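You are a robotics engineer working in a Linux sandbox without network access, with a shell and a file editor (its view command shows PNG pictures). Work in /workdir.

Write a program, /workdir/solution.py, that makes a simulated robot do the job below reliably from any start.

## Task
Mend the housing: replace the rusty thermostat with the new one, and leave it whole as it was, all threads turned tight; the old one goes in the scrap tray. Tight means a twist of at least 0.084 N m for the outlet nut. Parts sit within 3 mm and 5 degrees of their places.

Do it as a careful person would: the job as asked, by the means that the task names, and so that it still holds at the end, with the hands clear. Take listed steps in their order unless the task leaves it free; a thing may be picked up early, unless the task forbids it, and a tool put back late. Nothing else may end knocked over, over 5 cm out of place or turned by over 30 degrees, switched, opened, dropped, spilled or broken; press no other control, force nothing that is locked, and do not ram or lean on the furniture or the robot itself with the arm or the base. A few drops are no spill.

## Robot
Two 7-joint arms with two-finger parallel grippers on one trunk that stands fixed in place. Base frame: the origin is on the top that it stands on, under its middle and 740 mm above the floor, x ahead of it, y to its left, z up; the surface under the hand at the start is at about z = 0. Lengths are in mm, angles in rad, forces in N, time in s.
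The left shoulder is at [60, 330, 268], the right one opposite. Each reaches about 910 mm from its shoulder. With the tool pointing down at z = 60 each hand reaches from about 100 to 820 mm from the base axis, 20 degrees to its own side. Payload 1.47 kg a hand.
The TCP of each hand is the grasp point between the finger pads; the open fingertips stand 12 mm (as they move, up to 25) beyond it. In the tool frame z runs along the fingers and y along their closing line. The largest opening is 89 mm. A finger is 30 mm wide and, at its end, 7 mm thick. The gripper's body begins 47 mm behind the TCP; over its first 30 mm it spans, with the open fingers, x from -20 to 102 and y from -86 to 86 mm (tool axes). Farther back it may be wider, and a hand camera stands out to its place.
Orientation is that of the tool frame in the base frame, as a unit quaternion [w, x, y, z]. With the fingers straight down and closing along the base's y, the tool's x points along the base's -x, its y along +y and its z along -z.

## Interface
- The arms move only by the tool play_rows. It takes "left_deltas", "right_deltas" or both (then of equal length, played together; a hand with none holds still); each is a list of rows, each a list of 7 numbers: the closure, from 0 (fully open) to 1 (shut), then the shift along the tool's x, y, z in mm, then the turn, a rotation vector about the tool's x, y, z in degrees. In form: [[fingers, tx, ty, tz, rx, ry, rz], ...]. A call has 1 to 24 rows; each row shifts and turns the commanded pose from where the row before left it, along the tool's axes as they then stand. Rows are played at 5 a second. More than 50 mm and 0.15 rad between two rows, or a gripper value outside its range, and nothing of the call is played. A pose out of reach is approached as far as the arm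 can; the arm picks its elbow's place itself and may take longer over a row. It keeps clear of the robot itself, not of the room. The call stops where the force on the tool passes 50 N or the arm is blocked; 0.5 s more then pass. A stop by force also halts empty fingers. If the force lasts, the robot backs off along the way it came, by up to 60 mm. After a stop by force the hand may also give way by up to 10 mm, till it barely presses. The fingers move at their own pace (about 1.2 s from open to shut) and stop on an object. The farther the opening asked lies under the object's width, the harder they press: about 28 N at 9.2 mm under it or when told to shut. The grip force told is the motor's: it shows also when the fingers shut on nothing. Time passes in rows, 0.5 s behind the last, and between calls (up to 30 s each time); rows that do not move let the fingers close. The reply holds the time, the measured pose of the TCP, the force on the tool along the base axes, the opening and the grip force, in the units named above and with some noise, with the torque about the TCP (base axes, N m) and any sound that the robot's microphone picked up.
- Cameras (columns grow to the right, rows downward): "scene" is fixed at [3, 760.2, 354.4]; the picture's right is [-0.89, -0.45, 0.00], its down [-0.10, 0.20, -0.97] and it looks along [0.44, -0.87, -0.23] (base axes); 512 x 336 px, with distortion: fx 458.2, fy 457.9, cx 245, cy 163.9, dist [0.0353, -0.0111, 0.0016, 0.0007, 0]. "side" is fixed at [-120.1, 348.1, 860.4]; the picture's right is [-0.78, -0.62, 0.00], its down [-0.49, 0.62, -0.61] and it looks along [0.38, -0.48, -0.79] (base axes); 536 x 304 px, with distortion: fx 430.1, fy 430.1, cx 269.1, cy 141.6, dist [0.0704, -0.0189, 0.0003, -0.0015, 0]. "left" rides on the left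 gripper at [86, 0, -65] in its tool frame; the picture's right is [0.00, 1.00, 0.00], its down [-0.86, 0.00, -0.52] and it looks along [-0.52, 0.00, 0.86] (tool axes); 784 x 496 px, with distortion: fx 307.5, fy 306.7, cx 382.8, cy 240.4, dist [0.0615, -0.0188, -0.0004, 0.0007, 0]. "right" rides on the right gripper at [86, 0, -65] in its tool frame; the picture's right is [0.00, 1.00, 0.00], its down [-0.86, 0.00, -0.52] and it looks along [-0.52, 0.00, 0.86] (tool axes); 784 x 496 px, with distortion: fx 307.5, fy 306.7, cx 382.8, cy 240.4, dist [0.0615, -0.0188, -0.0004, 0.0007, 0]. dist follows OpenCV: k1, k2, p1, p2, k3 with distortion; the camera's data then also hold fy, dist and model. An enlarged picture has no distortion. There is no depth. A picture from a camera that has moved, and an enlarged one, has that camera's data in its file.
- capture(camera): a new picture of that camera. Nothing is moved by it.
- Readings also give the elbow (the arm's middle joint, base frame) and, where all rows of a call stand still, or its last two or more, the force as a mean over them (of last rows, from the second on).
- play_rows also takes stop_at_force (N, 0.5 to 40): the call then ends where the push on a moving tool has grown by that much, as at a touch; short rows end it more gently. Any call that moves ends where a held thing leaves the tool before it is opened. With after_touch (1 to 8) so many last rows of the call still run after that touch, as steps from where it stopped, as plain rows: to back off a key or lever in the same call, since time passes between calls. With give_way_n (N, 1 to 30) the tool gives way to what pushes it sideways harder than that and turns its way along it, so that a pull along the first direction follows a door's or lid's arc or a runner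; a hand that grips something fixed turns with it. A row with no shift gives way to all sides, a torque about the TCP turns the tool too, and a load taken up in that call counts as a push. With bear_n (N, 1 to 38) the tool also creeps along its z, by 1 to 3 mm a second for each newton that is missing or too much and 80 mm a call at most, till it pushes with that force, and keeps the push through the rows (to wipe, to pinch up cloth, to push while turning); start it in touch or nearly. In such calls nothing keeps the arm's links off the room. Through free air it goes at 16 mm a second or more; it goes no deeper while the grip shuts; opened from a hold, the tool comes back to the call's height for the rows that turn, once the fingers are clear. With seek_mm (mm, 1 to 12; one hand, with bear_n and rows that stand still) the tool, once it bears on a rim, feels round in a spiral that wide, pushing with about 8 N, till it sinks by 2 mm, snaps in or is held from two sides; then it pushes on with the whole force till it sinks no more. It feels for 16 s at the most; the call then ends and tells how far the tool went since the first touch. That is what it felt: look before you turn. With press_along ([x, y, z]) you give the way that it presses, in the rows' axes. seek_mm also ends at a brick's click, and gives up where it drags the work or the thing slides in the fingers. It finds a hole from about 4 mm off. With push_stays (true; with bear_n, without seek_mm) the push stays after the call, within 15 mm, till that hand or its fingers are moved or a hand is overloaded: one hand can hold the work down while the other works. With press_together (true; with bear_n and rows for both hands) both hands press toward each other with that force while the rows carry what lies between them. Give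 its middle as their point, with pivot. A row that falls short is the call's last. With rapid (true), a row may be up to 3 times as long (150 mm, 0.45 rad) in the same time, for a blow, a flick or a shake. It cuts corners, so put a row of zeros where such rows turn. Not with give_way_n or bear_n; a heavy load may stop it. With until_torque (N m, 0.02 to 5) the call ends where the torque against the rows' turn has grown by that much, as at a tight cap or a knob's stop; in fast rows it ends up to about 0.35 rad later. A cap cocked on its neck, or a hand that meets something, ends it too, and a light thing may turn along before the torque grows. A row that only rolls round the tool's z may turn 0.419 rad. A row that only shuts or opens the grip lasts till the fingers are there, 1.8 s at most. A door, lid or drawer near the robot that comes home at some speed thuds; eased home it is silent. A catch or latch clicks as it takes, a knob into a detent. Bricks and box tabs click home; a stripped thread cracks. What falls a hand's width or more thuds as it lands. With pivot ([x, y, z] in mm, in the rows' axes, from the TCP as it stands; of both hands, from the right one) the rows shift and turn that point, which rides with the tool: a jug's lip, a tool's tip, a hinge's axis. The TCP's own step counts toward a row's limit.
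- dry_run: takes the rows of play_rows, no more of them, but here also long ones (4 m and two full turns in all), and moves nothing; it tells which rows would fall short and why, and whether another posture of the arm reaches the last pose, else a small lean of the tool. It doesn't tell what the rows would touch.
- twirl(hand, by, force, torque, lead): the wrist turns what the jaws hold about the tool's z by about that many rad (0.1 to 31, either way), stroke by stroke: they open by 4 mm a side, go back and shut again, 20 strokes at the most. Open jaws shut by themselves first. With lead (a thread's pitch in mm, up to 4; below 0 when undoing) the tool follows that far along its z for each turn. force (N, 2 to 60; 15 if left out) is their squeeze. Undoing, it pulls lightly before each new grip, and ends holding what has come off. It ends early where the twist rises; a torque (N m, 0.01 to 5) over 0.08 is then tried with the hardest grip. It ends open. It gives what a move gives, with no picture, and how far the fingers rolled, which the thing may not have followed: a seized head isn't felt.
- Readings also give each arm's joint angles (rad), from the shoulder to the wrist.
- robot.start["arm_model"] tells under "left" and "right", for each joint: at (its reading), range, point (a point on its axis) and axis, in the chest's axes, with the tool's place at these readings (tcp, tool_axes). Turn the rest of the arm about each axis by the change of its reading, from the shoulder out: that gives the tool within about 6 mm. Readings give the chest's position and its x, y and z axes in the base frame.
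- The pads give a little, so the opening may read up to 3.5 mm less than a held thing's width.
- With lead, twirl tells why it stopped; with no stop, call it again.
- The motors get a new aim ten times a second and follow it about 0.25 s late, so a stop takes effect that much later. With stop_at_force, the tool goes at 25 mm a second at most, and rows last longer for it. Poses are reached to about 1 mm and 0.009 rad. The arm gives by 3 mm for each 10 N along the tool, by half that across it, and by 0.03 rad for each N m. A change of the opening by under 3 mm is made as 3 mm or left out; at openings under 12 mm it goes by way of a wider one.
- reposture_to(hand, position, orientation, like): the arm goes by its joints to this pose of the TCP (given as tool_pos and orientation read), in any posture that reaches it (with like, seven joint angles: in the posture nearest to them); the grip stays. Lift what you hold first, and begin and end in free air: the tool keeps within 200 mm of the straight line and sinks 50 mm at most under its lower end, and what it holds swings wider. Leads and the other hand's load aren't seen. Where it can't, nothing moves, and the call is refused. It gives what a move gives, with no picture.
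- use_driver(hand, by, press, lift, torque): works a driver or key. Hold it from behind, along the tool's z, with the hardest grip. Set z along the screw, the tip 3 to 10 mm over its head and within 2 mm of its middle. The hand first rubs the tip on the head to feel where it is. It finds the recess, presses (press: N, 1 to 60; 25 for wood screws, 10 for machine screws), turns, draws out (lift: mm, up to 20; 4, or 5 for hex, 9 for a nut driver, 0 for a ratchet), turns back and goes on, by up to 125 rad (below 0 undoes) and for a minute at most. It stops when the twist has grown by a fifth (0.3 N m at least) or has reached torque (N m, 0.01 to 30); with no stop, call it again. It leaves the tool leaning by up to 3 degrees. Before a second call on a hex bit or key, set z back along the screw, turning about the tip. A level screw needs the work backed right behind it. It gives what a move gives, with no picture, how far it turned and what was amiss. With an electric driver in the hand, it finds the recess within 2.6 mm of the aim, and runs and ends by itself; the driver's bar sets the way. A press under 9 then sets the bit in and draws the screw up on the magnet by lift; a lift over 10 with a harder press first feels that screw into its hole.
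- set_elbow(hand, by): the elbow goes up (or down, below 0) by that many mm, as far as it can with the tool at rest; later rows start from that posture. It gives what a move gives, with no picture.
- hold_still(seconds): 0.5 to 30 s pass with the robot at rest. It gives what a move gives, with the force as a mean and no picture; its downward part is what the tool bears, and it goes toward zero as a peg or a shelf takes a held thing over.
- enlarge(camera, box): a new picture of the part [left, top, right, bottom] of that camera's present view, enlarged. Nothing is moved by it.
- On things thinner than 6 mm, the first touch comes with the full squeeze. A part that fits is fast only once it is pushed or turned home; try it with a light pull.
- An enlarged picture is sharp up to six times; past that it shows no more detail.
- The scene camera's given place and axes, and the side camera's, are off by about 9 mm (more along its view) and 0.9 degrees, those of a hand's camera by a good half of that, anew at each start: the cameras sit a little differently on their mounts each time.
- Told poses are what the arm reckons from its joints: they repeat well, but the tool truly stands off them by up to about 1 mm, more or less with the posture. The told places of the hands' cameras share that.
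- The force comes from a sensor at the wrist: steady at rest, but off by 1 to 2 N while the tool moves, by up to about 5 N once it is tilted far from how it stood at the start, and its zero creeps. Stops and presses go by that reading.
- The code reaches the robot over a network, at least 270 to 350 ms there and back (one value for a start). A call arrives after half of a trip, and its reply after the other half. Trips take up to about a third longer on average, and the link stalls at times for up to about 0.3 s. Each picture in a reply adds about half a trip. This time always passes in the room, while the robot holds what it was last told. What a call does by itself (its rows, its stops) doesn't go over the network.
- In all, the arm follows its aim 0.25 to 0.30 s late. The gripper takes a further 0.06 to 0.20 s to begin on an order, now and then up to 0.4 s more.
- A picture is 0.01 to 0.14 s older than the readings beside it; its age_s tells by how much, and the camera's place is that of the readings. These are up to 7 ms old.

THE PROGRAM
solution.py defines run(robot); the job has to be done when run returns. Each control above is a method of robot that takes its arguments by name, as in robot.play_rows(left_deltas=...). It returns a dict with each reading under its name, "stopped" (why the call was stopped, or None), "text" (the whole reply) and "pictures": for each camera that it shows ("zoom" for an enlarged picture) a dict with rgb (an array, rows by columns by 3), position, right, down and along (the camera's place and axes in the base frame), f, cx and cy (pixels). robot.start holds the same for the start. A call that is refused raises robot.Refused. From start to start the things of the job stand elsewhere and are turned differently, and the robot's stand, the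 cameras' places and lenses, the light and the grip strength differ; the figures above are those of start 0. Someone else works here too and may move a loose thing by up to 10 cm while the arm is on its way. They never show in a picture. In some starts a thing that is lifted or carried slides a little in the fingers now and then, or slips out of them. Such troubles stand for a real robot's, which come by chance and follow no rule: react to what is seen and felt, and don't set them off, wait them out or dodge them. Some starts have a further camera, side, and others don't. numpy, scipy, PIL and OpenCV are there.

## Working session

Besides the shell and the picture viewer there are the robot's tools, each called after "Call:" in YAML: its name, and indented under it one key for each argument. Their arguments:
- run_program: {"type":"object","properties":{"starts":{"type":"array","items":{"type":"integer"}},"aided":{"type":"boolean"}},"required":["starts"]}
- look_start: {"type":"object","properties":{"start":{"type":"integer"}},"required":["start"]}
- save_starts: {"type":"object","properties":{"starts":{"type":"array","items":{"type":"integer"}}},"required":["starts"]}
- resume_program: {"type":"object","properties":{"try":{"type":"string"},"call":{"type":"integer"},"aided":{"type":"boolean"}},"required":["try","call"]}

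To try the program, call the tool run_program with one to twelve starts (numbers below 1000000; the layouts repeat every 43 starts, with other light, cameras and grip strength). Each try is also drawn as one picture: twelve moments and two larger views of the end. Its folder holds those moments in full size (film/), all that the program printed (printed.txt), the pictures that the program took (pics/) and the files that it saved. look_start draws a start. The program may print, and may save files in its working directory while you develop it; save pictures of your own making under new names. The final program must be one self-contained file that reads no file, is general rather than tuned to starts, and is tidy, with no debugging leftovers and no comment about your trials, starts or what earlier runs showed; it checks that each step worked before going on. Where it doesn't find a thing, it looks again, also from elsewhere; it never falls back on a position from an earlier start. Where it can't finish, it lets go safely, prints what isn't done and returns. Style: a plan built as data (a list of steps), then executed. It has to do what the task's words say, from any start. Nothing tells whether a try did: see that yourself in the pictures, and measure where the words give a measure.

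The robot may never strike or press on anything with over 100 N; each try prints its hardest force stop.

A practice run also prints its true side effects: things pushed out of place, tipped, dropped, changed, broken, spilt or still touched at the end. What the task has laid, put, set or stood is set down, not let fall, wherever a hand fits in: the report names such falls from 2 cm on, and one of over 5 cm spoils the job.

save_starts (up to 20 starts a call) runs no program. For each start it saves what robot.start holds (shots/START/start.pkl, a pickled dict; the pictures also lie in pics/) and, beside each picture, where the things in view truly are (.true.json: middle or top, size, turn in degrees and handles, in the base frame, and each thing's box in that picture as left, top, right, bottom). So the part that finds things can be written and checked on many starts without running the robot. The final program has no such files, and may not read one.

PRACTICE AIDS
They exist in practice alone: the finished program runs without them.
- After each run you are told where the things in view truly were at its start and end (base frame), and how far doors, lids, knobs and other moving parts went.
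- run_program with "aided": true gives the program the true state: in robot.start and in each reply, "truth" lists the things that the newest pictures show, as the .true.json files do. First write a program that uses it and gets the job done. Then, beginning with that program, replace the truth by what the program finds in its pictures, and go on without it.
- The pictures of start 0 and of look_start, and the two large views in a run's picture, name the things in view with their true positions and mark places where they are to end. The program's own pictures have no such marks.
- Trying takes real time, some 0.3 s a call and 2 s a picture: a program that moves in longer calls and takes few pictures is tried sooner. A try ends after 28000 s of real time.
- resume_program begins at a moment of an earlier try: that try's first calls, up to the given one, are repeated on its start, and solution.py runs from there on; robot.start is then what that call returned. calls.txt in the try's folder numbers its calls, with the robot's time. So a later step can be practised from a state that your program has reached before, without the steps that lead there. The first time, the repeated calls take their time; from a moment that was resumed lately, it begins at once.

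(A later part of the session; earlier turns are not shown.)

```bash
cd /workdir && cat src/25_parts.py src/30_arm.py
```

```text
# ---------------------------------------------------------------- the parts

@dataclasses.dataclass(frozen=True, eq=False)
class Grasp:
    tool: np.ndarray                # the tool's pose in the part's axes
    width: float                    # between the shut jaws
    opening: float                  # of the jaws on the way there
    hover: float = 45.0             # how far before it the fingers are still clear of the part


@dataclasses.dataclass(frozen=True, eq=False)
class Part:
    """A thing of the job. Its seat is a pose in the housing's axes."""
    name: str
    model: Model
    alone: Model = Model()          # colours that show only where it stands alone on the table
    period: float = 360.0           # it looks the same when turned by this much
    round: bool = False             # its colours don't tell how it is turned
    radius: float = 70.0            # the room it takes on the table
    seat: np.ndarray = None
    entry: float = 0.0              # the height over its seat at which it first meets the housing
    grasp: Grasp = None
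    # for a part that has fallen:
    downs: tuple = ()               # which of its directions may point down when it has come to rest
    pinches: tuple = ()             # where it can be had: middle, closing direction, width, depths on the pads
    sway: float = 0.0               # the tilt from which it rocks back when let go
    sides: tuple = (np.eye(4),)     # it is the same when laid on any of these

    @property
    def colour(self):
        return (self.model + self.alone).patches[0][0]

    @property
    def size(self):
        """How far it reaches from its middle."""
        return float(np.linalg.norm(self.model.edges[:, :3] - self.model.middle, axis=1).max())

    def shows(self, view, pose):
        """The share of it that has its colour in a picture, if it is at a pose."""
        points = [points for colour, points in (self.model + self.alone).patches if colour == self.colour]
        return view.has(self.colour, apply(pose, np.concatenate(points))).mean()


def level_ways(count):
    return [(math.cos(angle), math.sin(angle), 0) for angle in np.arange(count) * math.pi / count]


def nut(name, x):
    return Part(name, nut_model(), blob("brass", 5, 5, 16), period=60, round=True, radius=25,
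                seat=upright(x, 0, 85), entry=13.5, grasp=Grasp(pointing_down((0, 0, 26.5), 90), 13, 24, 25),
                downs=((1, 0, 0), (0, 0, 1)), sway=30,
                pinches=(*(((0, 0, 5.3), way, 14, (4.5,)) for way in level_ways(6)), ((0, 0, 5.2), (0, 0, 1), 10.3, (4,))))


def thermostat(name, colour):
    return Part(name, thermostat_model(), blob(colour, 24, 17, 40), period=180, round=True, radius=45,
                seat=upright(0, 0, 35), entry=3, grasp=Grasp(pointing_down((0, 0, 56.3), 0), 12, 30),
                downs=(*((x, y, -0.49) for x, y, _ in level_ways(4)), (0, 0.6, 0.8), (0, 0, 1)), sway=6,
                pinches=(((0, 0, 37), (0, 1, 0), 12, (5.5,)),
                         *(((0, 0, 25.4), way, 54, (7, 12)) for way in level_ways(8))))


HOUSING = Part("housing", housing_model())
SENSOR = prism(dots(26, 14, count=12), 48).blind().at(pose_of((0, 0, 28), (90, 0, 0)))
TRAY = Part("scrap tray", tray_model(), period=90)
NUTS = (nut("first nut", -STUD), nut("second nut", STUD))
RUSTY = thermostat("rusty thermostat", "rust")
NEW = thermostat("new thermostat", "brass")
OUTLET = Part("outlet", outlet_model(), outlet_alone(), seat=upright(0, 0, 65), entry=33.5,
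              grasp=Grasp(pointing_down((0, 8, 61), 90), 32, 52), sway=30,
              downs=((0, 0.78, -0.62), *((x * side, y, z) for side in (-1, 1)
                                         for x, y, z in ((0.33, -0.8, 0.5), (0.61, -0.15, 0.78)))),
              pinches=(*(((0, y, 47 + y / 7), (x, -z / 7, z), 32, (9, 18)) for y in (20, 40)
                         for x, z, _ in level_ways(8)),
                       ((0, 0, 4), (0, 1, 0), 72, (8,)),
                       *(((side * STUD, 0, 9.6), (0, 0, 1), 19.3, (9,)) for side in (-1, 1))))
GASKET = Part("gasket", gasket_model(), gasket_alone(), radius=65, seat=upright(0, 0, 62), entry=36.5,
              grasp=Grasp(pointing_down((0, -51, 22), -90), 24, 33),
              sides=(np.eye(4), pose_of((0, 0, 3), (0, 180, 0))), sway=40,
              pinches=(((0, -51, 1.5), (1, 0, 0), 24, (2.8,)),
                       *((apply(upright(0, 0, 0, turn), (0, 26, 1.5)), apply(upright(0, 0, 0, turn), (0, 1, 0)), 19, (2.8,))
                         for turn in (0, -29, 29, -151, 151)),
                       *(((x, y, 1.5), (0, 0, 1), 3, (6,)) for x, y in ((0, -51), (0, 29), (-42, 0), (42, 0)))))


def grounded(part, pose):
    """The pose raised or lowered until the part touches the table."""
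    return shifted(pose, dz=-part.model.bottom(pose))


@functools.cache
def rests(part):
    """The poses in which a part can lie on the table, the upright one first."""
    return [np.eye(4)] + [grounded(part, pose_of(turn=swing(down, DOWN)) @ upright(0, 0, 0, turn) @ pose_of(-part.model.middle))
                          for down in part.downs for turn in np.arange(0, 360, part.period if any(down[:2]) else 360)]


@functools.cache
def grasps(part):
    """All the ways to pinch a part: from all round, with the middle or a corner of the pads."""
    found = []
    for middle, closing, width, depths in part.pinches:
        for sign, turn, x, depth in itertools.product((-1, 1), range(0, 360, 12), (-11, 0, 11), depths):
            pinch = pose_of(middle, swing((0, sign, 0), closing)) @ pose_of(turn=(0, turn, 0))
            tool = pinch @ pose_of((x, 0, depth - fingertip(width)))
            if gripper(width + 5).gap(apply(inverse(tool), part.model.edges[::2, :3])) > 0:
                found.append((Grasp(tool, width, min(width + 14, FULL_OPENING)), depth - abs(x) / 2))
    return found


def colour_share(view, model, pose):
    """How well the least fitting patch of a model shows its colour."""
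    if not view.inside(view.project(pose[None, :3, 3]), 15)[0]:
        return 0.0
    return min(float(view.has(colour, apply(pose, points)).mean()) for colour, points in model.patches)


def recognise(view, part, model, around, radius, screen=Model(), slack=1.0, taken=()):
    """The upright pose near a place where a part shows best, and how well (0 if nowhere).

    taken lists poses of things that look alike, each with the distance to keep from it."""
    yaws = [0] if part.round else np.arange(0, part.period, 7.5)
    best = None, 0.0
    for place in likely_places(view, model, around, radius, yaws, 2.5 if part.radius < 30 else 4):
        if any(apart(place, other) < near for other, near in taken):
            continue
        turns = np.arange(0, part.period, 20) if part.round else [0]
        spread = (3 + 2 * slack, 3 + 2 * slack, 2 * slack, 0.2, 0.2, 6)
        rough = [fit(model, place @ upright(0, 0, 0, turn), [view], spread, screen, (14, 6, 3)) for turn in turns]
        pose, _ = max(rough, key=lambda result: result[1])
        pose, support = fit(model, pose, [view], (1, 1, slack, 0.1, 0.1, 3), screen, (5, 3, 2, 2))
        score = support * min(1.0, colour_share(view, model, pose) / 0.45)
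        if score > best[1]:
            best = pose, score
    return best


def settle(part, views, guesses, screen):
    """The best of several rough poses of a part after a fit of its edges, and how well it shows."""
    shift, turn = part.size / 25, 5 + 30 / part.size
    spread = np.array([shift] * 3 + [turn] * 3)
    rough = [fit(part.model, guess, views, spread, screen, (10, 5, 3)) for guess in guesses]
    rough.sort(key=lambda result: -result[1])
    fine = [fit(part.model, pose, views, spread / 1.5, screen, (8, 5, 3, 2, 2)) for pose, _ in rough[:5]]
    scored = [(pose, support * min(1, max(part.shows(view, pose) for view in views) / 0.3)) for pose, support in fine]
    pose, score = max(scored, key=lambda result: result[1])
    return min((pose @ side for side in part.sides), key=tilt_of), score


class TableMap:
    """Where pictures have shown the bare table, and where at most something low stands on it."""
    CELL, CORNER, SHAPE = 5.0, np.array([-100.0, -600.0]), (220, 240)

    def __init__(self):
        self.cells = self.CORNER + self.CELL * np.moveaxis(np.indices(self.SHAPE), 0, -1)
        self.bare, self.low = np.zeros(self.SHAPE, bool), np.zeros(self.SHAPE, bool)

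    def add(self, view):
        points = np.c_[self.cells.reshape(-1, 2), np.zeros(self.bare.size)]
        near = np.linalg.norm(points - view.eye, axis=1) < 2 * view.eye[2]
        self.bare |= (near & (view.has("table", points) > 0)).reshape(self.SHAPE)
        self.low |= (near & (view.has("low", points) > 0)).reshape(self.SHAPE)

    def distance(self, place):
        return np.linalg.norm(self.cells - place[:2], axis=2)

    def room(self, free):
        """For each cell, the distance to the nearest one that isn't free; specks don't count."""
        free = cv2.morphologyEx(np.pad(free, 3).astype(np.uint8), cv2.MORPH_CLOSE, np.ones((3, 3), np.uint8))
        return self.CELL * cv2.distanceTransform(free, cv2.DIST_L2, 5)[3:-3, 3:-3]

    def at(self, table, places):
        index = np.clip(np.round((places - self.CORNER) / self.CELL).astype(int), 0, np.array(self.SHAPE) - 1)
        return table[index[..., 0], index[..., 1]]


# ---------------------------------------------------------------- the arm

CAMERA = pose_of((86.2, 0, -64.0), (0, -31.13, 0)) @ upright(0, 0, 0, 90)
TRAVEL_HEIGHT = 205.0
FELT_HEIGHT = 160.0
EASY_ROLL = 135.0
UPPER_ARM, FOREARM = 298.0, 351.0


def hand(opening):
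    """Balls (x, y, z, radius) in tool axes that fill the camera, the fingers' links and the wrist."""
    link = 35 + opening / 2
    return np.array([(88, 0, -68, 25), (0, -link, -40, 20), (0, link, -40, 20), (0, 0, -100, 42), (0, 0, -190, 60)])


def lowest(tool, opening):
    """The height of the hand's lowest point."""
    tips = [(x, y * (opening / 2 + 7), fingertip(opening), 0) for x in (-15, 15) for y in (-1, 1)]
    balls = np.r_[tips, hand(opening)]
    return (apply(tool, balls[:, :3])[:, 2] - balls[:, 3]).min()


def backed(tool, distance):
    """The tool drawn back from a grasp, as nearly upward as the jaws allow."""
    closing = tool[:3, 1]
    return shifted(tool, *distance * unit(closing * (closing @ DOWN) - DOWN))


class Setback(Exception):
    """Something went otherwise than planned; the step may be tried again."""


class Balk(Setback):
    """The hand met something on its way to a pose."""

    def __init__(self, tool, message):
        super().__init__(message)
        self.tool = tool


class Arm:
    """One arm: it keeps the commanded pose, and how far the tool truly stands off it."""

    def __init__(self, robot, side):
        self.robot, self.side = robot, side
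        self.sign = 1 if side == "left" else -1
        self.readings = dict(robot.start)
        joint = robot.start["arm_model"][side]["point"][1]
        self.shoulder = np.add(robot.start["chest position"], np.array(joint) @ robot.start["chest axes"])
        self.command = self.told()
        self.error = np.zeros(6)
        self.opening = self.width
        self.mount = np.eye(4)

    def call(self, control, **arguments):
        try:
            reply = getattr(self.robot, control)(**arguments)
        except self.robot.Refused as refusal:
            raise Setback(f"{control} was refused: {refusal}") from refusal
        self.readings.update(reply)
        return reply

    def reading(self, name):
        return self.readings[f"{self.side}_{name}"]

    def told(self):
        w, x, y, z = self.reading("orientation")
        return pose_of(self.reading("tool_pos"), Rotation.from_quat([x, y, z, w]).as_rotvec(degrees=True))

    @property
    def width(self):
        return float(self.reading("gripper_width"))

    @property
    def pose(self):
        return nudged(self.command, self.error)

    def easy_yaw(self, position):
        """The tool's yaw at a place with the last joint in the middle of its range."""
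        x, y = np.subtract(position[:2], self.shoulder[:2])
        return math.degrees(math.atan2(y, x)) + 180

    def wrist(self, pose):
        """With the elbow up: where the wrist bends as seen from the shoulder, the forearm's
        direction, and the direction from the bend across to the tool's axis."""
        axis, top = pose[:3, 2], apply(pose, (0, 0, -247)) - self.shoulder
        forearm = unit(top * (1, 1, 0))
        for _ in range(3):
            across = unit(forearm - (forearm @ axis) * axis)
            bend = top - 76 * across
            span = length(bend)
            fold = math.acos(min(1, (span ** 2 + FOREARM ** 2 - UPPER_ARM ** 2) / (2 * FOREARM * span)))
            slope = math.asin(bend[2] / span) - fold - 0.22
            forearm = np.append(unit(bend[:2]) * math.cos(slope), math.sin(slope))
        return bend, forearm, across

    def roll(self, pose):
        """About how far the last joint is turned from its middle at a tool pose."""
        x, y, _ = self.wrist(pose)[2] @ pose[:3, :3]
        return math.degrees(math.atan2(y, x))

    def reaches(self, pose):
        bend = self.wrist(pose)[0]
        return length(bend) < 640 and length(bend[:2]) > 70

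    def flexed(self, pose):
        """How far the wrist is from being straight or bent backward, 1 at best."""
        bend, forearm, _ = self.wrist(pose)
        side = unit(np.cross(bend, DOWN))
        return pose[:3, 2] @ np.cross(side, forearm) + 0.6 * abs(pose[:3, 2] @ side)

    def row(self, shift=(0, 0, 0), turn=(0, 0, 0)):
        closure = float(np.clip(1 - self.opening / FULL_OPENING, 0, 1))
        return [closure] + [round(float(value), 1) for value in (*shift, *turn)]

    def path(self, goals, step, turn=8.2):
        """Poses from the commanded one through the goals that keep the last joint off its stops."""
        start, joint = self.command, self.sign * math.degrees(self.reading("joint angles")[6])
        for goal in goals:
            goal = nudged(goal, -self.error)
            way, lean = goal[:3, 3] - start[:3, 3], swing(start[:3, 2], goal[:3, 2])
            spin = turn_of(inverse(pose_of(turn=lean) @ start) @ goal)[2]
            change = -spin - wrap(self.easy_yaw(goal[:3, 3]) - self.easy_yaw(start[:3, 3]))
            joint += change + wrap(self.roll(goal) - self.roll(start) - change)
            spin, joint = spin + joint - wrap(joint), wrap(joint)
            count = math.ceil(max(length(way) / step, math.hypot(spin, length(lean)) / turn, 1))
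            for share in np.arange(1, count + 1) / count:
                yield nudged(start, [*way * share, *lean * share]) @ upright(0, 0, 0, spin * share)
            start = goal

    def rows_along(self, poses):
        rows, now = [], self.command
        for pose in poses:
            change = inverse(now) @ pose
            rows.append(self.row(change[:3, 3], turn_of(change)))
            now = now @ pose_of(rows[-1][1:4], rows[-1][4:])
        return rows

    def can(self, *goals):
        """Whether the arm can travel to these poses in turn."""
        way = [self.pose]
        for goal in goals:
            way += self.route(way[-1], goal, TRAVEL_HEIGHT) + [goal]
        if min(map(self.flexed, self.path(way[1:], 150, 20))) < 0.3:
            return False
        rows = self.rows_along(self.path(way[1:], 400, 60))[:24]
        try:
            return "every row is in reach" in self.robot.dry_run(**{self.side + "_deltas": rows})["text"]
        except self.robot.Refused:
            return False

    def play(self, rows, **options):
        """Play rows. Returns why they were stopped, or None."""
        for first in range(0, len(rows), 24):
            batch, before = rows[first:first + 24], self.told()
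            reply = self.call("play_rows", **{self.side + "_deltas": batch}, **options)
            end = functools.reduce(lambda pose, row: pose @ pose_of(row[1:4], row[4:]), batch, self.command)
            if reply["stopped"]:
                self.catch_up(before, end)
                return reply["stopped"]
            off = inverse(end) @ self.told()
            if length(off[:3, 3]) > 8 or length(turn_of(off)) > 6:
                self.command = self.told()
                raise Setback(f"the {self.side} arm fell short of its goal")
            self.command = end
        return None

    def catch_up(self, before, end):
        """Work out where the commanded pose was left by a call that stopped short of its end."""
        told, way = self.told(), unit(end[:3, 3] - self.command[:3, 3])
        guess = shifted(self.command, *way * (way @ (told[:3, 3] - before[:3, 3])))
        if length(turn_of(inverse(self.command) @ end)) > 3:
            guess = nudged(guess, [0, 0, 0, 0, 0, yaw_of(told) - yaw_of(guess)])
        astray = length(guess[:3, 3] - told[:3, 3]) > 3 or length(turn_of(inverse(guess) @ told)) > 2
        self.command = told if astray else guess

    def move(self, *goals, step=45.0):
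        """Go through free air."""
        stopped = self.play(self.rows_along(self.path(goals, step)))
        if stopped:
            raise Setback(f"the {self.side} arm was stopped: {stopped}")

    def raised(self, pose, height):
        """A pose raised to a height, or as far as the arm reaches."""
        poses = (shifted(pose, dz=dz) for dz in np.linspace(max(height - pose[2, 3], 0), 0, 16))
        return next(filter(self.reaches, poses), pose)

    def route(self, start, goal, height):
        """The poses on the way up from one pose and over to another."""
        way = [start, goal]
        if apart(*way) < 4 and length(turn_of(inverse(start) @ goal)) < 10:
            return []
        near, far = sorted(way, key=lambda pose: self.raised(pose, height)[2, 3], reverse=True)
        if self.raised(far, height)[2, 3] < height - 1:
            way.insert(1, shifted(far, *(near[:2, 3] - far[:2, 3]) / 2))
        return [self.raised(pose, height) for pose in way]

    def travel(self, goal, height=TRAVEL_HEIGHT, step=45.0):
        """Go up, over and down to a pose; near the table the last stretch is felt."""
        brink = self.raised(goal, min(FELT_HEIGHT, height, goal[2, 3] + 50))
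        self.move(*self.route(self.pose, goal, height), brink, step=step)
        self.raise_elbow()
        if brink[2, 3] > goal[2, 3] and self.feel(goal, 12, step=10):
            raise Balk(goal, f"the {self.side} hand met something on its way down")

    def feel(self, goal, force=4.0, step=4.0):
        """Go slowly to a pose. Returns whether something was met on the way."""
        return self.play(self.rows_along(self.path([goal], step)), stop_at_force=force) is not None

    def seek(self):
        """Feel round for the way on, with what is held bearing on a rim."""
        self.call("play_rows", **{self.side + "_deltas": [self.row()] * 2}, bear_n=6, seek_mm=3)
        self.command = self.told()

    def grip(self, opening):
        self.opening = opening
        self.play([self.row()])

    def wait(self, seconds):
        self.call("hold_still", seconds=seconds)

    def raise_elbow(self):
        """Bring the elbow back over the line from shoulder to wrist, and unwind the arm if need be."""
        x, y = unit(self.wrist(self.command)[0][:2])
        if lean_of(self.command) < 10 and abs(np.subtract(self.reading("elbow"), self.shoulder) @ (-y, x, 0)) > 45:
            self.call("set_elbow", hand=self.side, by=150)
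        if self.command[2, 3] > TRAVEL_HEIGHT - 5 and lean_of(self.command) < 10:
            self.unwind(self.command)

    def unwind(self, goal):
        """If a joint has run far from its usual place, go to a pose by the joints."""
        joints = self.reading("joint angles")
        if abs(joints[2]) < 1.4 and abs(joints[4]) < 1.9 and joints[5] > 0 and abs(joints[6]) < 3.03:
            return
        x, y, _ = goal[:3, 3] - self.shoulder
        like = [-self.sign * math.atan2(y, x), 0.2, 0, joints[3], 0, 1.0, self.sign * math.radians(self.roll(goal))]
        *turn, w = Rotation.from_matrix(goal[:3, :3]).as_quat().tolist()
        self.call("reposture_to", hand=self.side, position=goal[:3, 3].tolist(), orientation=[w, *turn], like=like)
        self.command = self.told()

    def look(self, free=True):
        """A picture of the hand camera. In free air its place also tells where the tool stands."""
        picture = self.call("capture", camera=self.side)["pictures"][self.side]
        axes = Rotation.from_matrix(np.c_[picture["right"], picture["down"], picture["along"]])
        told = pose_of(picture["position"], axes.as_rotvec(degrees=True))
        tool = told @ inverse(CAMERA)
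        if free:
            self.error = np.r_[tool[:3, 3] - self.command[:3, 3], turn_of(tool @ inverse(self.command))]
        return View(picture, told @ self.mount, fingers(self.width).at(tool), tool)
```

```bash
cd /workdir && sed -n 1,430p src/40_job.py
```

```text
# ---------------------------------------------------------------- the job

SEEN = 0.55             # the least share of its edges that a part must show when it is looked for
CONFIRMED = 0.45        # where it is expected
SUSPECTED = 0.3         # and to be worth a closer look
PITCH = 1.25            # of the studs' thread
STROKE = 240.0
TIGHT = 0.084
ON_TABLE = (2, 2, 0.5, 0.2, 0.2, 2)
IN_HAND = (0.6, 0.6, 2.5, 2, 2, 2)
ASIDES = ((0, 0), (0, 0), (0.8, 0), (-0.8, 0), (0, 0.8), (0, -0.8))


def levelled(pose, z=0.0):
    return upright(*pose[:2, 3], z, yaw_of(pose))


def stands(pose):
    return tilt_of(pose) < 7 and pose[2, 3] < 4


def alike(pose, other, period):
    """The pose turned by whole periods until it stands most nearly like the other."""
    turned = yaw_of(other) - yaw_of(pose)
    return pose @ upright(0, 0, 0, turned - wrap(turned, period))


def equivalents(part, pose, hold):
    """The tool poses that have a held part at a pose, or at one that looks the same."""
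    return [pose @ upright(0, 0, 0, turn) @ inverse(hold) for turn in np.arange(0, 360, part.period)]


@dataclasses.dataclass
class Move:
    """One way to pick a part up and let it go otherwise."""
    cost: float
    grasp: Grasp
    rest: np.ndarray                # how it lies afterwards
    release: np.ndarray             # and how when it is let go


def strain(part, pose, grasp):
    """How awkward a grasp is with the part on the table at a pose."""
    tool = pose @ grasp.tool
    if lean_of(tool) > 70:
        return math.inf
    spare = lowest(tool, grasp.opening) - part.model.bottom(pose)
    return math.inf if spare < -3 else 0.01 * lean_of(tool) ** 2 + 60 * abs(tool[2, 1]) - 4 * min(spare, 2)


def moves(part, pose):
    """The moves that leave a part no farther from upright."""
    for grasp, firmness in grasps(part):
        pick = strain(part, pose, grasp) - 2 * firmness
        for rest, sway in itertools.product(rests(part), {0, part.sway / 2, part.sway}):
            if pick < math.inf and tilt_of(rest) < tilt_of(pose) + 15:
                easing = pose_of(turn=sway * unit(swing((rest @ grasp.tool)[:3, 2], DOWN)))
                release = grounded(part, easing @ rest)
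                cost = pick + strain(part, release, grasp) + 1.5 * sway + (0 if stands(rest) else 150 + tilt_of(rest))
                if cost < math.inf:
                    yield Move(cost, grasp, rest, release)


def next_grasp(part, rest):
    return min(moves(part, rest), key=lambda move: move.cost).grasp


def mismatch(part, pose, other):
    """How far a part's holes, or else its middle, lie apart at two poses, along each axis."""
    marks = [(-STUD, 0, 0), (STUD, 0, 0)] if part.period == 360 else [(0, 0, 0)]
    return np.abs(apply(pose, marks) - apply(other, marks)).max(axis=0)


class Job:
    """What is known of the work, and the steps that change it."""

    def __init__(self, robot):
        self.arms = [Arm(robot, side) for side in ("left", "right")]
        self.arm = None
        self.table = TableMap()
        self.poses = {}                 # where each thing was last seen
        self.scores = {}                # how well it showed while the table was surveyed
        self.seated = {RUSTY, GASKET, OUTLET, *NUTS}
        self.upset = {NEW}              # parts that may lie otherwise than upright
        self.balks = []                 # tool poses that the hand could not get to
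        self.held, self.hold = None, None       # the part in the hand and its pose in tool axes
        self.grasped = None             # the grasp that it was taken with

    # ---- seeing

    def pose(self, part):
        if part is self.held:
            return self.arm.pose @ self.hold
        return self.poses[HOUSING] @ part.seat if part in self.seated else self.poses[part]

    def loose(self):
        """The parts that are known to stand on the table."""
        return [part for part in self.poses if part not in (HOUSING, TRAY, self.held, *self.seated)]

    def assembly(self):
        """The housing with all that sits on it."""
        return HOUSING.model + total(part.model.at(part.seat) for part in self.seated)

    def screen(self, view, *parts):
        """Whatever may stand in front of these parts."""
        tall = [HOUSING, *self.seated] + [OUTLET] * (OUTLET in self.loose() and OUTLET not in self.upset)
        models = [p.model.blind().at(shifted(self.pose(p), dz=-0.8)) for p in tall if p not in parts]
        if self.held not in (None, *parts):
            models.append(self.held.model.blind().at(view.tool @ self.hold))
        return total(models)

    def follow(self, part, view, guess=None, spread=ON_TABLE):
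        """Measure a part that is about where it is expected. Returns its pose, or None."""
        guess = levelled(self.poses[part]) if guess is None else guess
        leads = [OUTLET] if part is HOUSING and OUTLET in self.seated else []
        model = part.model + total(lead.model.at(lead.seat) for lead in leads)
        pose, support = fit(model, guess, [view], spread, self.screen(view, part, *leads), (10, 5, 3, 2, 2))
        if leads:
            pose, _ = fit(part.model, pose, [view], np.divide(spread, 4), self.screen(view, part), (2, 2))
        return pose if support >= CONFIRMED else None

    def follow_housing(self, view):
        pose = self.follow(HOUSING, view)
        if pose is None:
            raise Setback("the housing is not where it was")
        self.poses[HOUSING] = pose

    def look_alikes(self, part):
        """Poses of the things that a part could be mistaken for, and how far to keep from each."""
        if part in NUTS:
            return [(self.pose(nut), 10) for nut in NUTS if nut is not part and nut is not self.held]
        return [(self.poses[TRAY], 90)] if part in (NEW, RUSTY) and TRAY in self.poses else []

    def spot(self, part, view, around, radius, slack=1.0, least=SEEN):
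        """Look for a thing that stands on the table. Returns how well it showed, or 0."""
        model = self.assembly() if part is HOUSING else part.model + part.alone
        screen = self.screen(view, part) if HOUSING in self.poses and part is not HOUSING else Model()
        pose, score = recognise(view, part, model, around, radius, screen, slack, taken=self.look_alikes(part))
        if score < least:
            return 0
        if part is HOUSING and not self.seated & {OUTLET, GASKET}:
            pose = alike(pose, self.poses[HOUSING], 180)
        self.poses[part] = levelled(pose)
        return score

    def traces(self, part, view):
        hues = {"brass", "rust"} if part.colour in ("brass", "rust") else {part.colour}
        twins = [other.model.blind().at(pose) for other, pose in self.others(part)
                 if other.colour in hues and other not in self.seated & {RUSTY, NEW}]
        return Traces(view, part.colour, total(twins) + SENSOR.at(self.poses[HOUSING]))

    def sighting(self, part, views, around, radius, tried=()):
        """The pose, tipped or raised as it may be, in which pictures show a loose part best, and how well."""
        table, seat = self.table, apply(self.poses[HOUSING] @ shifted(part.seat, dz=part.entry / 2), part.model.middle)
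        room = (self.head_room() > 0) & (table.distance(seat) < 450) & (table.cells[..., 0] > 60)
        traces, screen = [self.traces(part, view) for view in views], self.screen(views[0], part)
        places = lumps(traces, part.size, around, radius, functools.partial(table.at, room))
        places = [place for place in places if all(length((place - other)[:2]) > part.size for other in tried)][:3]
        if length((seat - around)[:2]) < radius:
            places.append(seat)
        found = [(None, 0.0)]
        for place in places:
            found.append(settle(part, views, tumbled(part.model, traces, place, part.size), screen))
            if found[-1][1] > 0.7:
                break
        return max(found, key=lambda result: result[1])

    def lookouts(self, part):
        """Tool poses to look for a thing from, with the middle and radius of the search."""
        arm, housing = self.arm, self.poses[HOUSING][:3, 3]
        if part in self.poses:
            place = self.poses[part][:3, 3]
            yield self.above(place, TRAVEL_HEIGHT), place, 130
            yield self.above(place, 300, arm.easy_yaw(place)), place, 220
        middle = (housing + arm.shoulder) / 2
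        for place in (housing, middle + 0.3 * (housing - middle)):
            for roll in (-110, 0, 110):
                yield self.above(place, 340, arm.easy_yaw(place) + roll), place, 450

    def locate(self, part):
        """Go over a thing and find it, from elsewhere if need be."""
        for lookout, around, radius in self.lookouts(part):
            self.go(lookout)
            view = self.arm.look()
            if part is not HOUSING and self.spot(part, view, around, radius):
                return view
            pose = self.follow(part, view) if part in self.poses and radius < 300 else None
            if pose is not None:
                self.poses[part] = pose
                return view
            if part is HOUSING and self.spot(part, view, around, radius):
                return view
        raise Setback(f"the {part.name} is nowhere to be seen")

    def search(self, part):
        """Find a loose part however it lies: first from above, then from two places close by."""
        tried, self.arm.opening = [], 60
        for lookout, around, radius in self.lookouts(part):
            self.go(lookout)
            view = self.arm.look()
            self.table.add(view)
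            pose, score = self.sighting(part, [view], around, radius, tried)
            if score < (0.62 if part.colour == HOUSING.colour else SUSPECTED):
                continue
            if score < 0.75 or not stands(pose) or part in NUTS:
                tried.append(apply(pose, part.model.middle))
                views = self.close_views(part, tried[-1])
                pose, score = max(self.sighting(part, views, tried[-1], 30 + part.size / 2),
                                  settle(part, views, [pose], self.screen(view, part)), key=lambda result: result[1])
            if score >= SEEN:
                self.poses[part] = pose
                return
        raise Setback(f"the {part.name} is nowhere to be seen")

    def close_views(self, part, place):
        """Two pictures of a place from side by side, as low as the hand safely gets."""
        arm, obstacles, views = self.arm, self.obstacles(), []
        pairs = [[self.above(apply(upright(*place, yaw), (30, y, 0)), height, yaw) for y in (-35, 35)]
                 for yaw in range(0, 360, 20) for height in (place[2] + 2 * part.size + 55, 175 + part.size / 2)]
        for tool in max(pairs, key=lambda pair: min(self.ease(tool, obstacles) - 0.2 * tool[2, 3] for tool in pair)):
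            if not views:
                self.go(tool)
            elif arm.feel(tool, 12, step=10):
                raise Balk(tool, "the hand met something while it looked")
            views.append(arm.look())
        return views

    def follow_hold(self, view):
        """Measure how the held part sits in the hand; it may have slid down."""
        self.check_hold()
        part, known, screen = self.held, view.tool @ self.hold, self.screen(view, self.held)
        fits = [fit(part.model, shifted(known, dz=-slide), [view], IN_HAND, screen, (6, 4, 3, 2, 2))
                for slide in (0, 6, 12)]
        pose, support = max(fits, key=lambda result: result[1] - 0.007 * abs(result[0][2, 3] - known[2, 3]))
        if support >= (CONFIRMED if pose[2, 3] < known[2, 3] + 3 else 0.7) and mismatch(part, pose, known).max() > 0.5:
            self.hold = inverse(view.tool) @ pose

    def check_hold(self):
        if self.held and self.arm.width < self.grasped.width - 5:
            part, self.poses[self.held] = self.held, levelled(self.pose(self.held))
            self.held = None
            self.upset.add(part)
            raise Setback(f"the {part.name} has slipped out of the fingers")

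    # ---- moving about

    def above(self, place, height, yaw=None):
        """A tool pose over a place, or as near it as the arm reaches."""
        arm = self.arm
        if yaw is None:
            roll = wrap(yaw_of(arm.pose) - arm.easy_yaw(place))
            yaw = arm.easy_yaw(place) + np.clip(roll, -130, 130)
        way = np.subtract(place[:2], arm.shoulder[:2])
        limit = math.sqrt(680 ** 2 - (height + 225 - arm.shoulder[2]) ** 2)
        return pointing_down((*arm.shoulder[:2] + unit(way) * np.clip(length(way), 170, limit), height), yaw)

    def off_robot(self):
        """The cells of the table that are clear of the robot's own feet."""
        feet = [arm.shoulder for arm in self.arms] + [np.array([20.0, 0.0])]
        return np.min([self.table.distance(foot) for foot in feet], axis=0) > 100

    def head_room(self):
        """For each cell of the table, how far it is from anything that may be tall."""
        table = self.table
        free = table.bare | table.low | (table.distance(self.poses[HOUSING][:3, 3]) < 100)
        return table.room(free & self.off_robot())

    def obstacles(self):
        """For each kind of thing in the hand's way, how far each cell is from it, and its height."""
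        table, outlet_on = self.table, OUTLET in self.seated
        found = [(self.head_room(), 300), (table.room(table.bare), 32), (np.zeros(table.SHAPE), 0),
                 (table.distance(self.poses[HOUSING][:3, 3]) - 60, 138 if outlet_on else STUD_TOP)]
        if OUTLET in self.loose():
            found.append((table.distance(self.poses[OUTLET][:3, 3]) - 60, 75))
        return [(np.maximum(distance, 0), height) for distance, height in found]

    def go(self, goal):
        """Travel to a pose: with a load slowly and just over the housing, and high up past anything tall."""
        arm, height = self.arm, TRAVEL_HEIGHT
        if self.held:
            drop = max(tool[2, 3] - self.held.model.bottom(tool @ self.hold) for tool in (arm.pose, goal))
            height = drop + (148 if OUTLET in self.seated else 122)
        way = np.linspace(arm.pose[:2, 3], goal[:2, 3], 20)
        if length(way[-1] - way[0]) > 60 and self.table.at(self.head_room(), way).min() < 25:
            far = np.linalg.norm(way - arm.shoulder[:2], axis=1).max()
            height = np.clip(math.sqrt(max(695 ** 2 - far ** 2, 0)) + arm.shoulder[2] - 225, TRAVEL_HEIGHT, 345)
        try:
            arm.travel(goal, height, 20 if self.held else 45)
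        finally:
            self.check_hold()

    def ease(self, tool, obstacles):
        """How comfortable a tool pose is for the arm, and how clear the hand keeps of things."""
        arm, shape, roll = self.arm, hand(30), abs(self.arm.roll(tool))
        balls = np.r_[np.c_[apply(tool, shape[:, :3]), shape[:, 3]], [[*arm.shoulder + arm.wrist(tool)[0], 65]]]
        gaps = np.min([np.hypot(self.table.at(distance, balls[:, :2]), np.maximum(balls[:, 2] - height, 0))
                       for distance, height in obstacles], axis=0) - balls[:, 3]
        balked = sum(50 * (tool[:3, :3] * balk[:3, :3]).sum(axis=0).clip(0).prod()
                     for balk in self.balks if apart(tool, balk) < 70)
        return (np.minimum(gaps, 30).sum() + 3 * np.minimum(gaps, 0).sum() - balked
                - 0.1 * roll - 5 * max(0, roll - EASY_ROLL) - 500 * max(0, 0.5 - arm.flexed(tool))
                - 500 * (not arm.reaches(shifted(tool, dz=45))))

    def clearance(self, tool, opening, *others):
        """How far the hand keeps off things, given with their poses, on its way to a grasp."""
        points = np.concatenate([apply(pose, thing.model.edges[::2, :3]) for thing, pose in others])
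        points = points[np.argsort(np.linalg.norm(points - tool[:3, 3], axis=1))[:5000]]
        balls, gaps = hand(opening), []
        for distance in (0, 15, 30, 45, 70):
            local = apply(inverse(backed(tool, distance)), points)
            gaps += [gripper(opening).gap(local), (np.linalg.norm(local[:, None] - balls[:, :3], axis=2) - balls[:, 3]).min()]
        return min(gaps)

    def others(self, part):
        """All the known things but one, with their poses."""
        return [(other, self.pose(other)) for other in {*self.seated, *self.poses} - {part}]

    def easiest(self, part, pose, hold):
        """Of the equivalent tool poses, the easiest."""
        obstacles, others = self.obstacles(), self.others(part)
        return max(equivalents(part, pose, hold), key=lambda tool: self.ease(tool, obstacles)
                   + 30 * min(0, self.clearance(tool, part.grasp.opening, *others) - 3))

    def nearest(self, part, pose, hold):
        """Of the same poses, the one that needs the least turn of the hand."""
        return alike(pose, self.arm.pose @ hold, part.period) @ inverse(hold)

    def clear_view(self, part, pose, hold):
        """Of the same poses, the one whose camera stands farthest from the outlet's pipe."""
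        pipe = self.poses[HOUSING] @ upright(0, 90, 0)
        tools = [tool for tool in equivalents(part, pose, hold) if abs(self.arm.roll(tool)) < EASY_ROLL]
        return max(tools, key=lambda tool: apart(tool @ CAMERA, pipe))

    def free_spot(self, part):
        """A place on the bare table where a part can be set down and fetched again; big parts choose first."""
        table = self.table
        away, reach = table.distance(self.poses[HOUSING][:3, 3]), table.distance(self.arm.shoulder)
        room = np.min([distance for distance, height in self.obstacles() if height > 50], axis=0)
        free = table.bare & self.off_robot() & (away > 88)
        for other in self.loose():
            free &= table.distance(self.poses[other][:3, 3]) > other.radius
        for claimant in [big for big in (OUTLET, GASKET) if big in self.seated or big is part] + [part]:
            spare = table.room(free) - claimant.radius
            score = (2 * np.minimum(spare, 25) + 4 * np.minimum(spare, 0) + np.minimum(room, 90) - 0.15 * away
                     - 500 * ((reach < 220) | (reach > 620)))
            spot = table.cells[np.unravel_index(np.argmax(score), score.shape)]
            free &= table.distance(spot) > claimant.radius
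            if claimant is part:
                return spot

    def places(self, spot, rest, *tools):
        """The poses of a part in a rest at a spot; first those that suit these tool poses in its axes."""
        obstacles, now = self.obstacles(), yaw_of(self.arm.pose)

        def merit(place):
            turn = wrap(yaw_of(place @ tools[0]) - now)
            return sum(self.ease(place @ tool, obstacles) for tool in tools) - 0.1 * abs(turn)

        start = now - yaw_of(rest @ tools[0])
        return sorted((upright(*spot, 0, start + turn) @ rest for turn in range(-180, 180, 15)), key=merit, reverse=True)

    def put_away(self):
        """Set the held part down on the bare table, tipped as it is."""
        part, pose = self.held, self.pose(self.held)
        rest = np.eye(4) if tilt_of(pose) < 10 else grounded(part, shifted(pose, *-pose[:3, 3]))
        places = self.places(self.free_spot(part), rest, inverse(self.hold))
        self.set_down(next((place for place in places if self.arm.can(place @ inverse(self.hold))), places[0]))

    # ---- handling

    def grasp(self, part, grasp=None, choose=None):
        """Find a part and shut the fingers on it."""
        arm, seated, grasp = self.arm, part in self.seated, grasp or part.grasp
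        if not seated:
            self.stand_up(part)
        hold, arm.opening = inverse(grasp.tool), grasp.opening
        view = self.locate(HOUSING if seated else part)
        pose = self.measure(part, view) if seated else self.poses[part]
        tool = (choose or self.easiest)(part, pose, hold)
        if not seated and self.clearance(tool, grasp.opening, *self.others(part)) < 0:
            raise Balk(tool, f"the hand has no room at the {part.name}")
        self.go(backed(tool, grasp.hover))
        view = arm.look()
        if seated:
            self.follow_housing(view)
        self.close_on(part, grasp, self.nearest(part, self.measure(part, view, pose), hold))

    def close_on(self, part, grasp, tool):
        """Feel down to a grasp and shut the fingers; for a flat part they go down on the table."""
        arm, sunk = self.arm, max(0, -lowest(tool, grasp.width))
        met = arm.feel(backed(tool, grasp.hover - 8), 8, step=10) or arm.feel(tool, 5)
        if met and arm.pose[2, 3] > tool[2, 3] + sunk + 2.5:
            raise Balk(tool, f"the fingers met something on the way to the {part.name}")
        self.grasped, self.hold = grasp, inverse(arm.pose) @ tool @ inverse(grasp.tool)
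        if sunk > 2:
            arm.move(shifted(arm.pose, dz=-1))
        arm.grip(0)
        if abs(arm.width - grasp.width) > 3.5:
            raise Setback(f"the fingers have not got the {part.name}")

    def stand_up(self, part):
        """See to it that a loose part stands upright on the table, where the hand can get at it."""
        for _ in range(6):
            if part not in self.upset:
                return
            self.search(part)
            if stands(self.poses[part]) and all(apart(self.poses[part], balk) > 70 for balk in self.balks):
                self.poses[part] = levelled(self.poses[part])
                self.upset.discard(part)
            else:
                self.turn_over(part)
        raise Setback(f"the {part.name} won't stand")

    def turn_over(self, part):
        """Pinch a part where it can be had, and set it down in the open, upright or nearer to that."""
        arm, move = self.arm, None if self.under_outlet(part) else self.best_move(part)
        if move is None:
            self.make_room(part)
            return
        grasp, place = move
        arm.opening = grasp.opening
        self.go(backed(self.poses[part] @ grasp.tool, grasp.hover))
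        view = arm.look()
        pose, support = fit(part.model, self.poses[part], [view], (1, 1, 0.5, 1, 1, 2), self.screen(view, part),
                            (5, 3, 2, 2))
        if support < SUSPECTED:
            raise Setback(f"the {part.name} is not where it was")
        self.close_on(part, grasp, pose @ grasp.tool)
        self.lift(part, 25)
        self.set_down(place)
```

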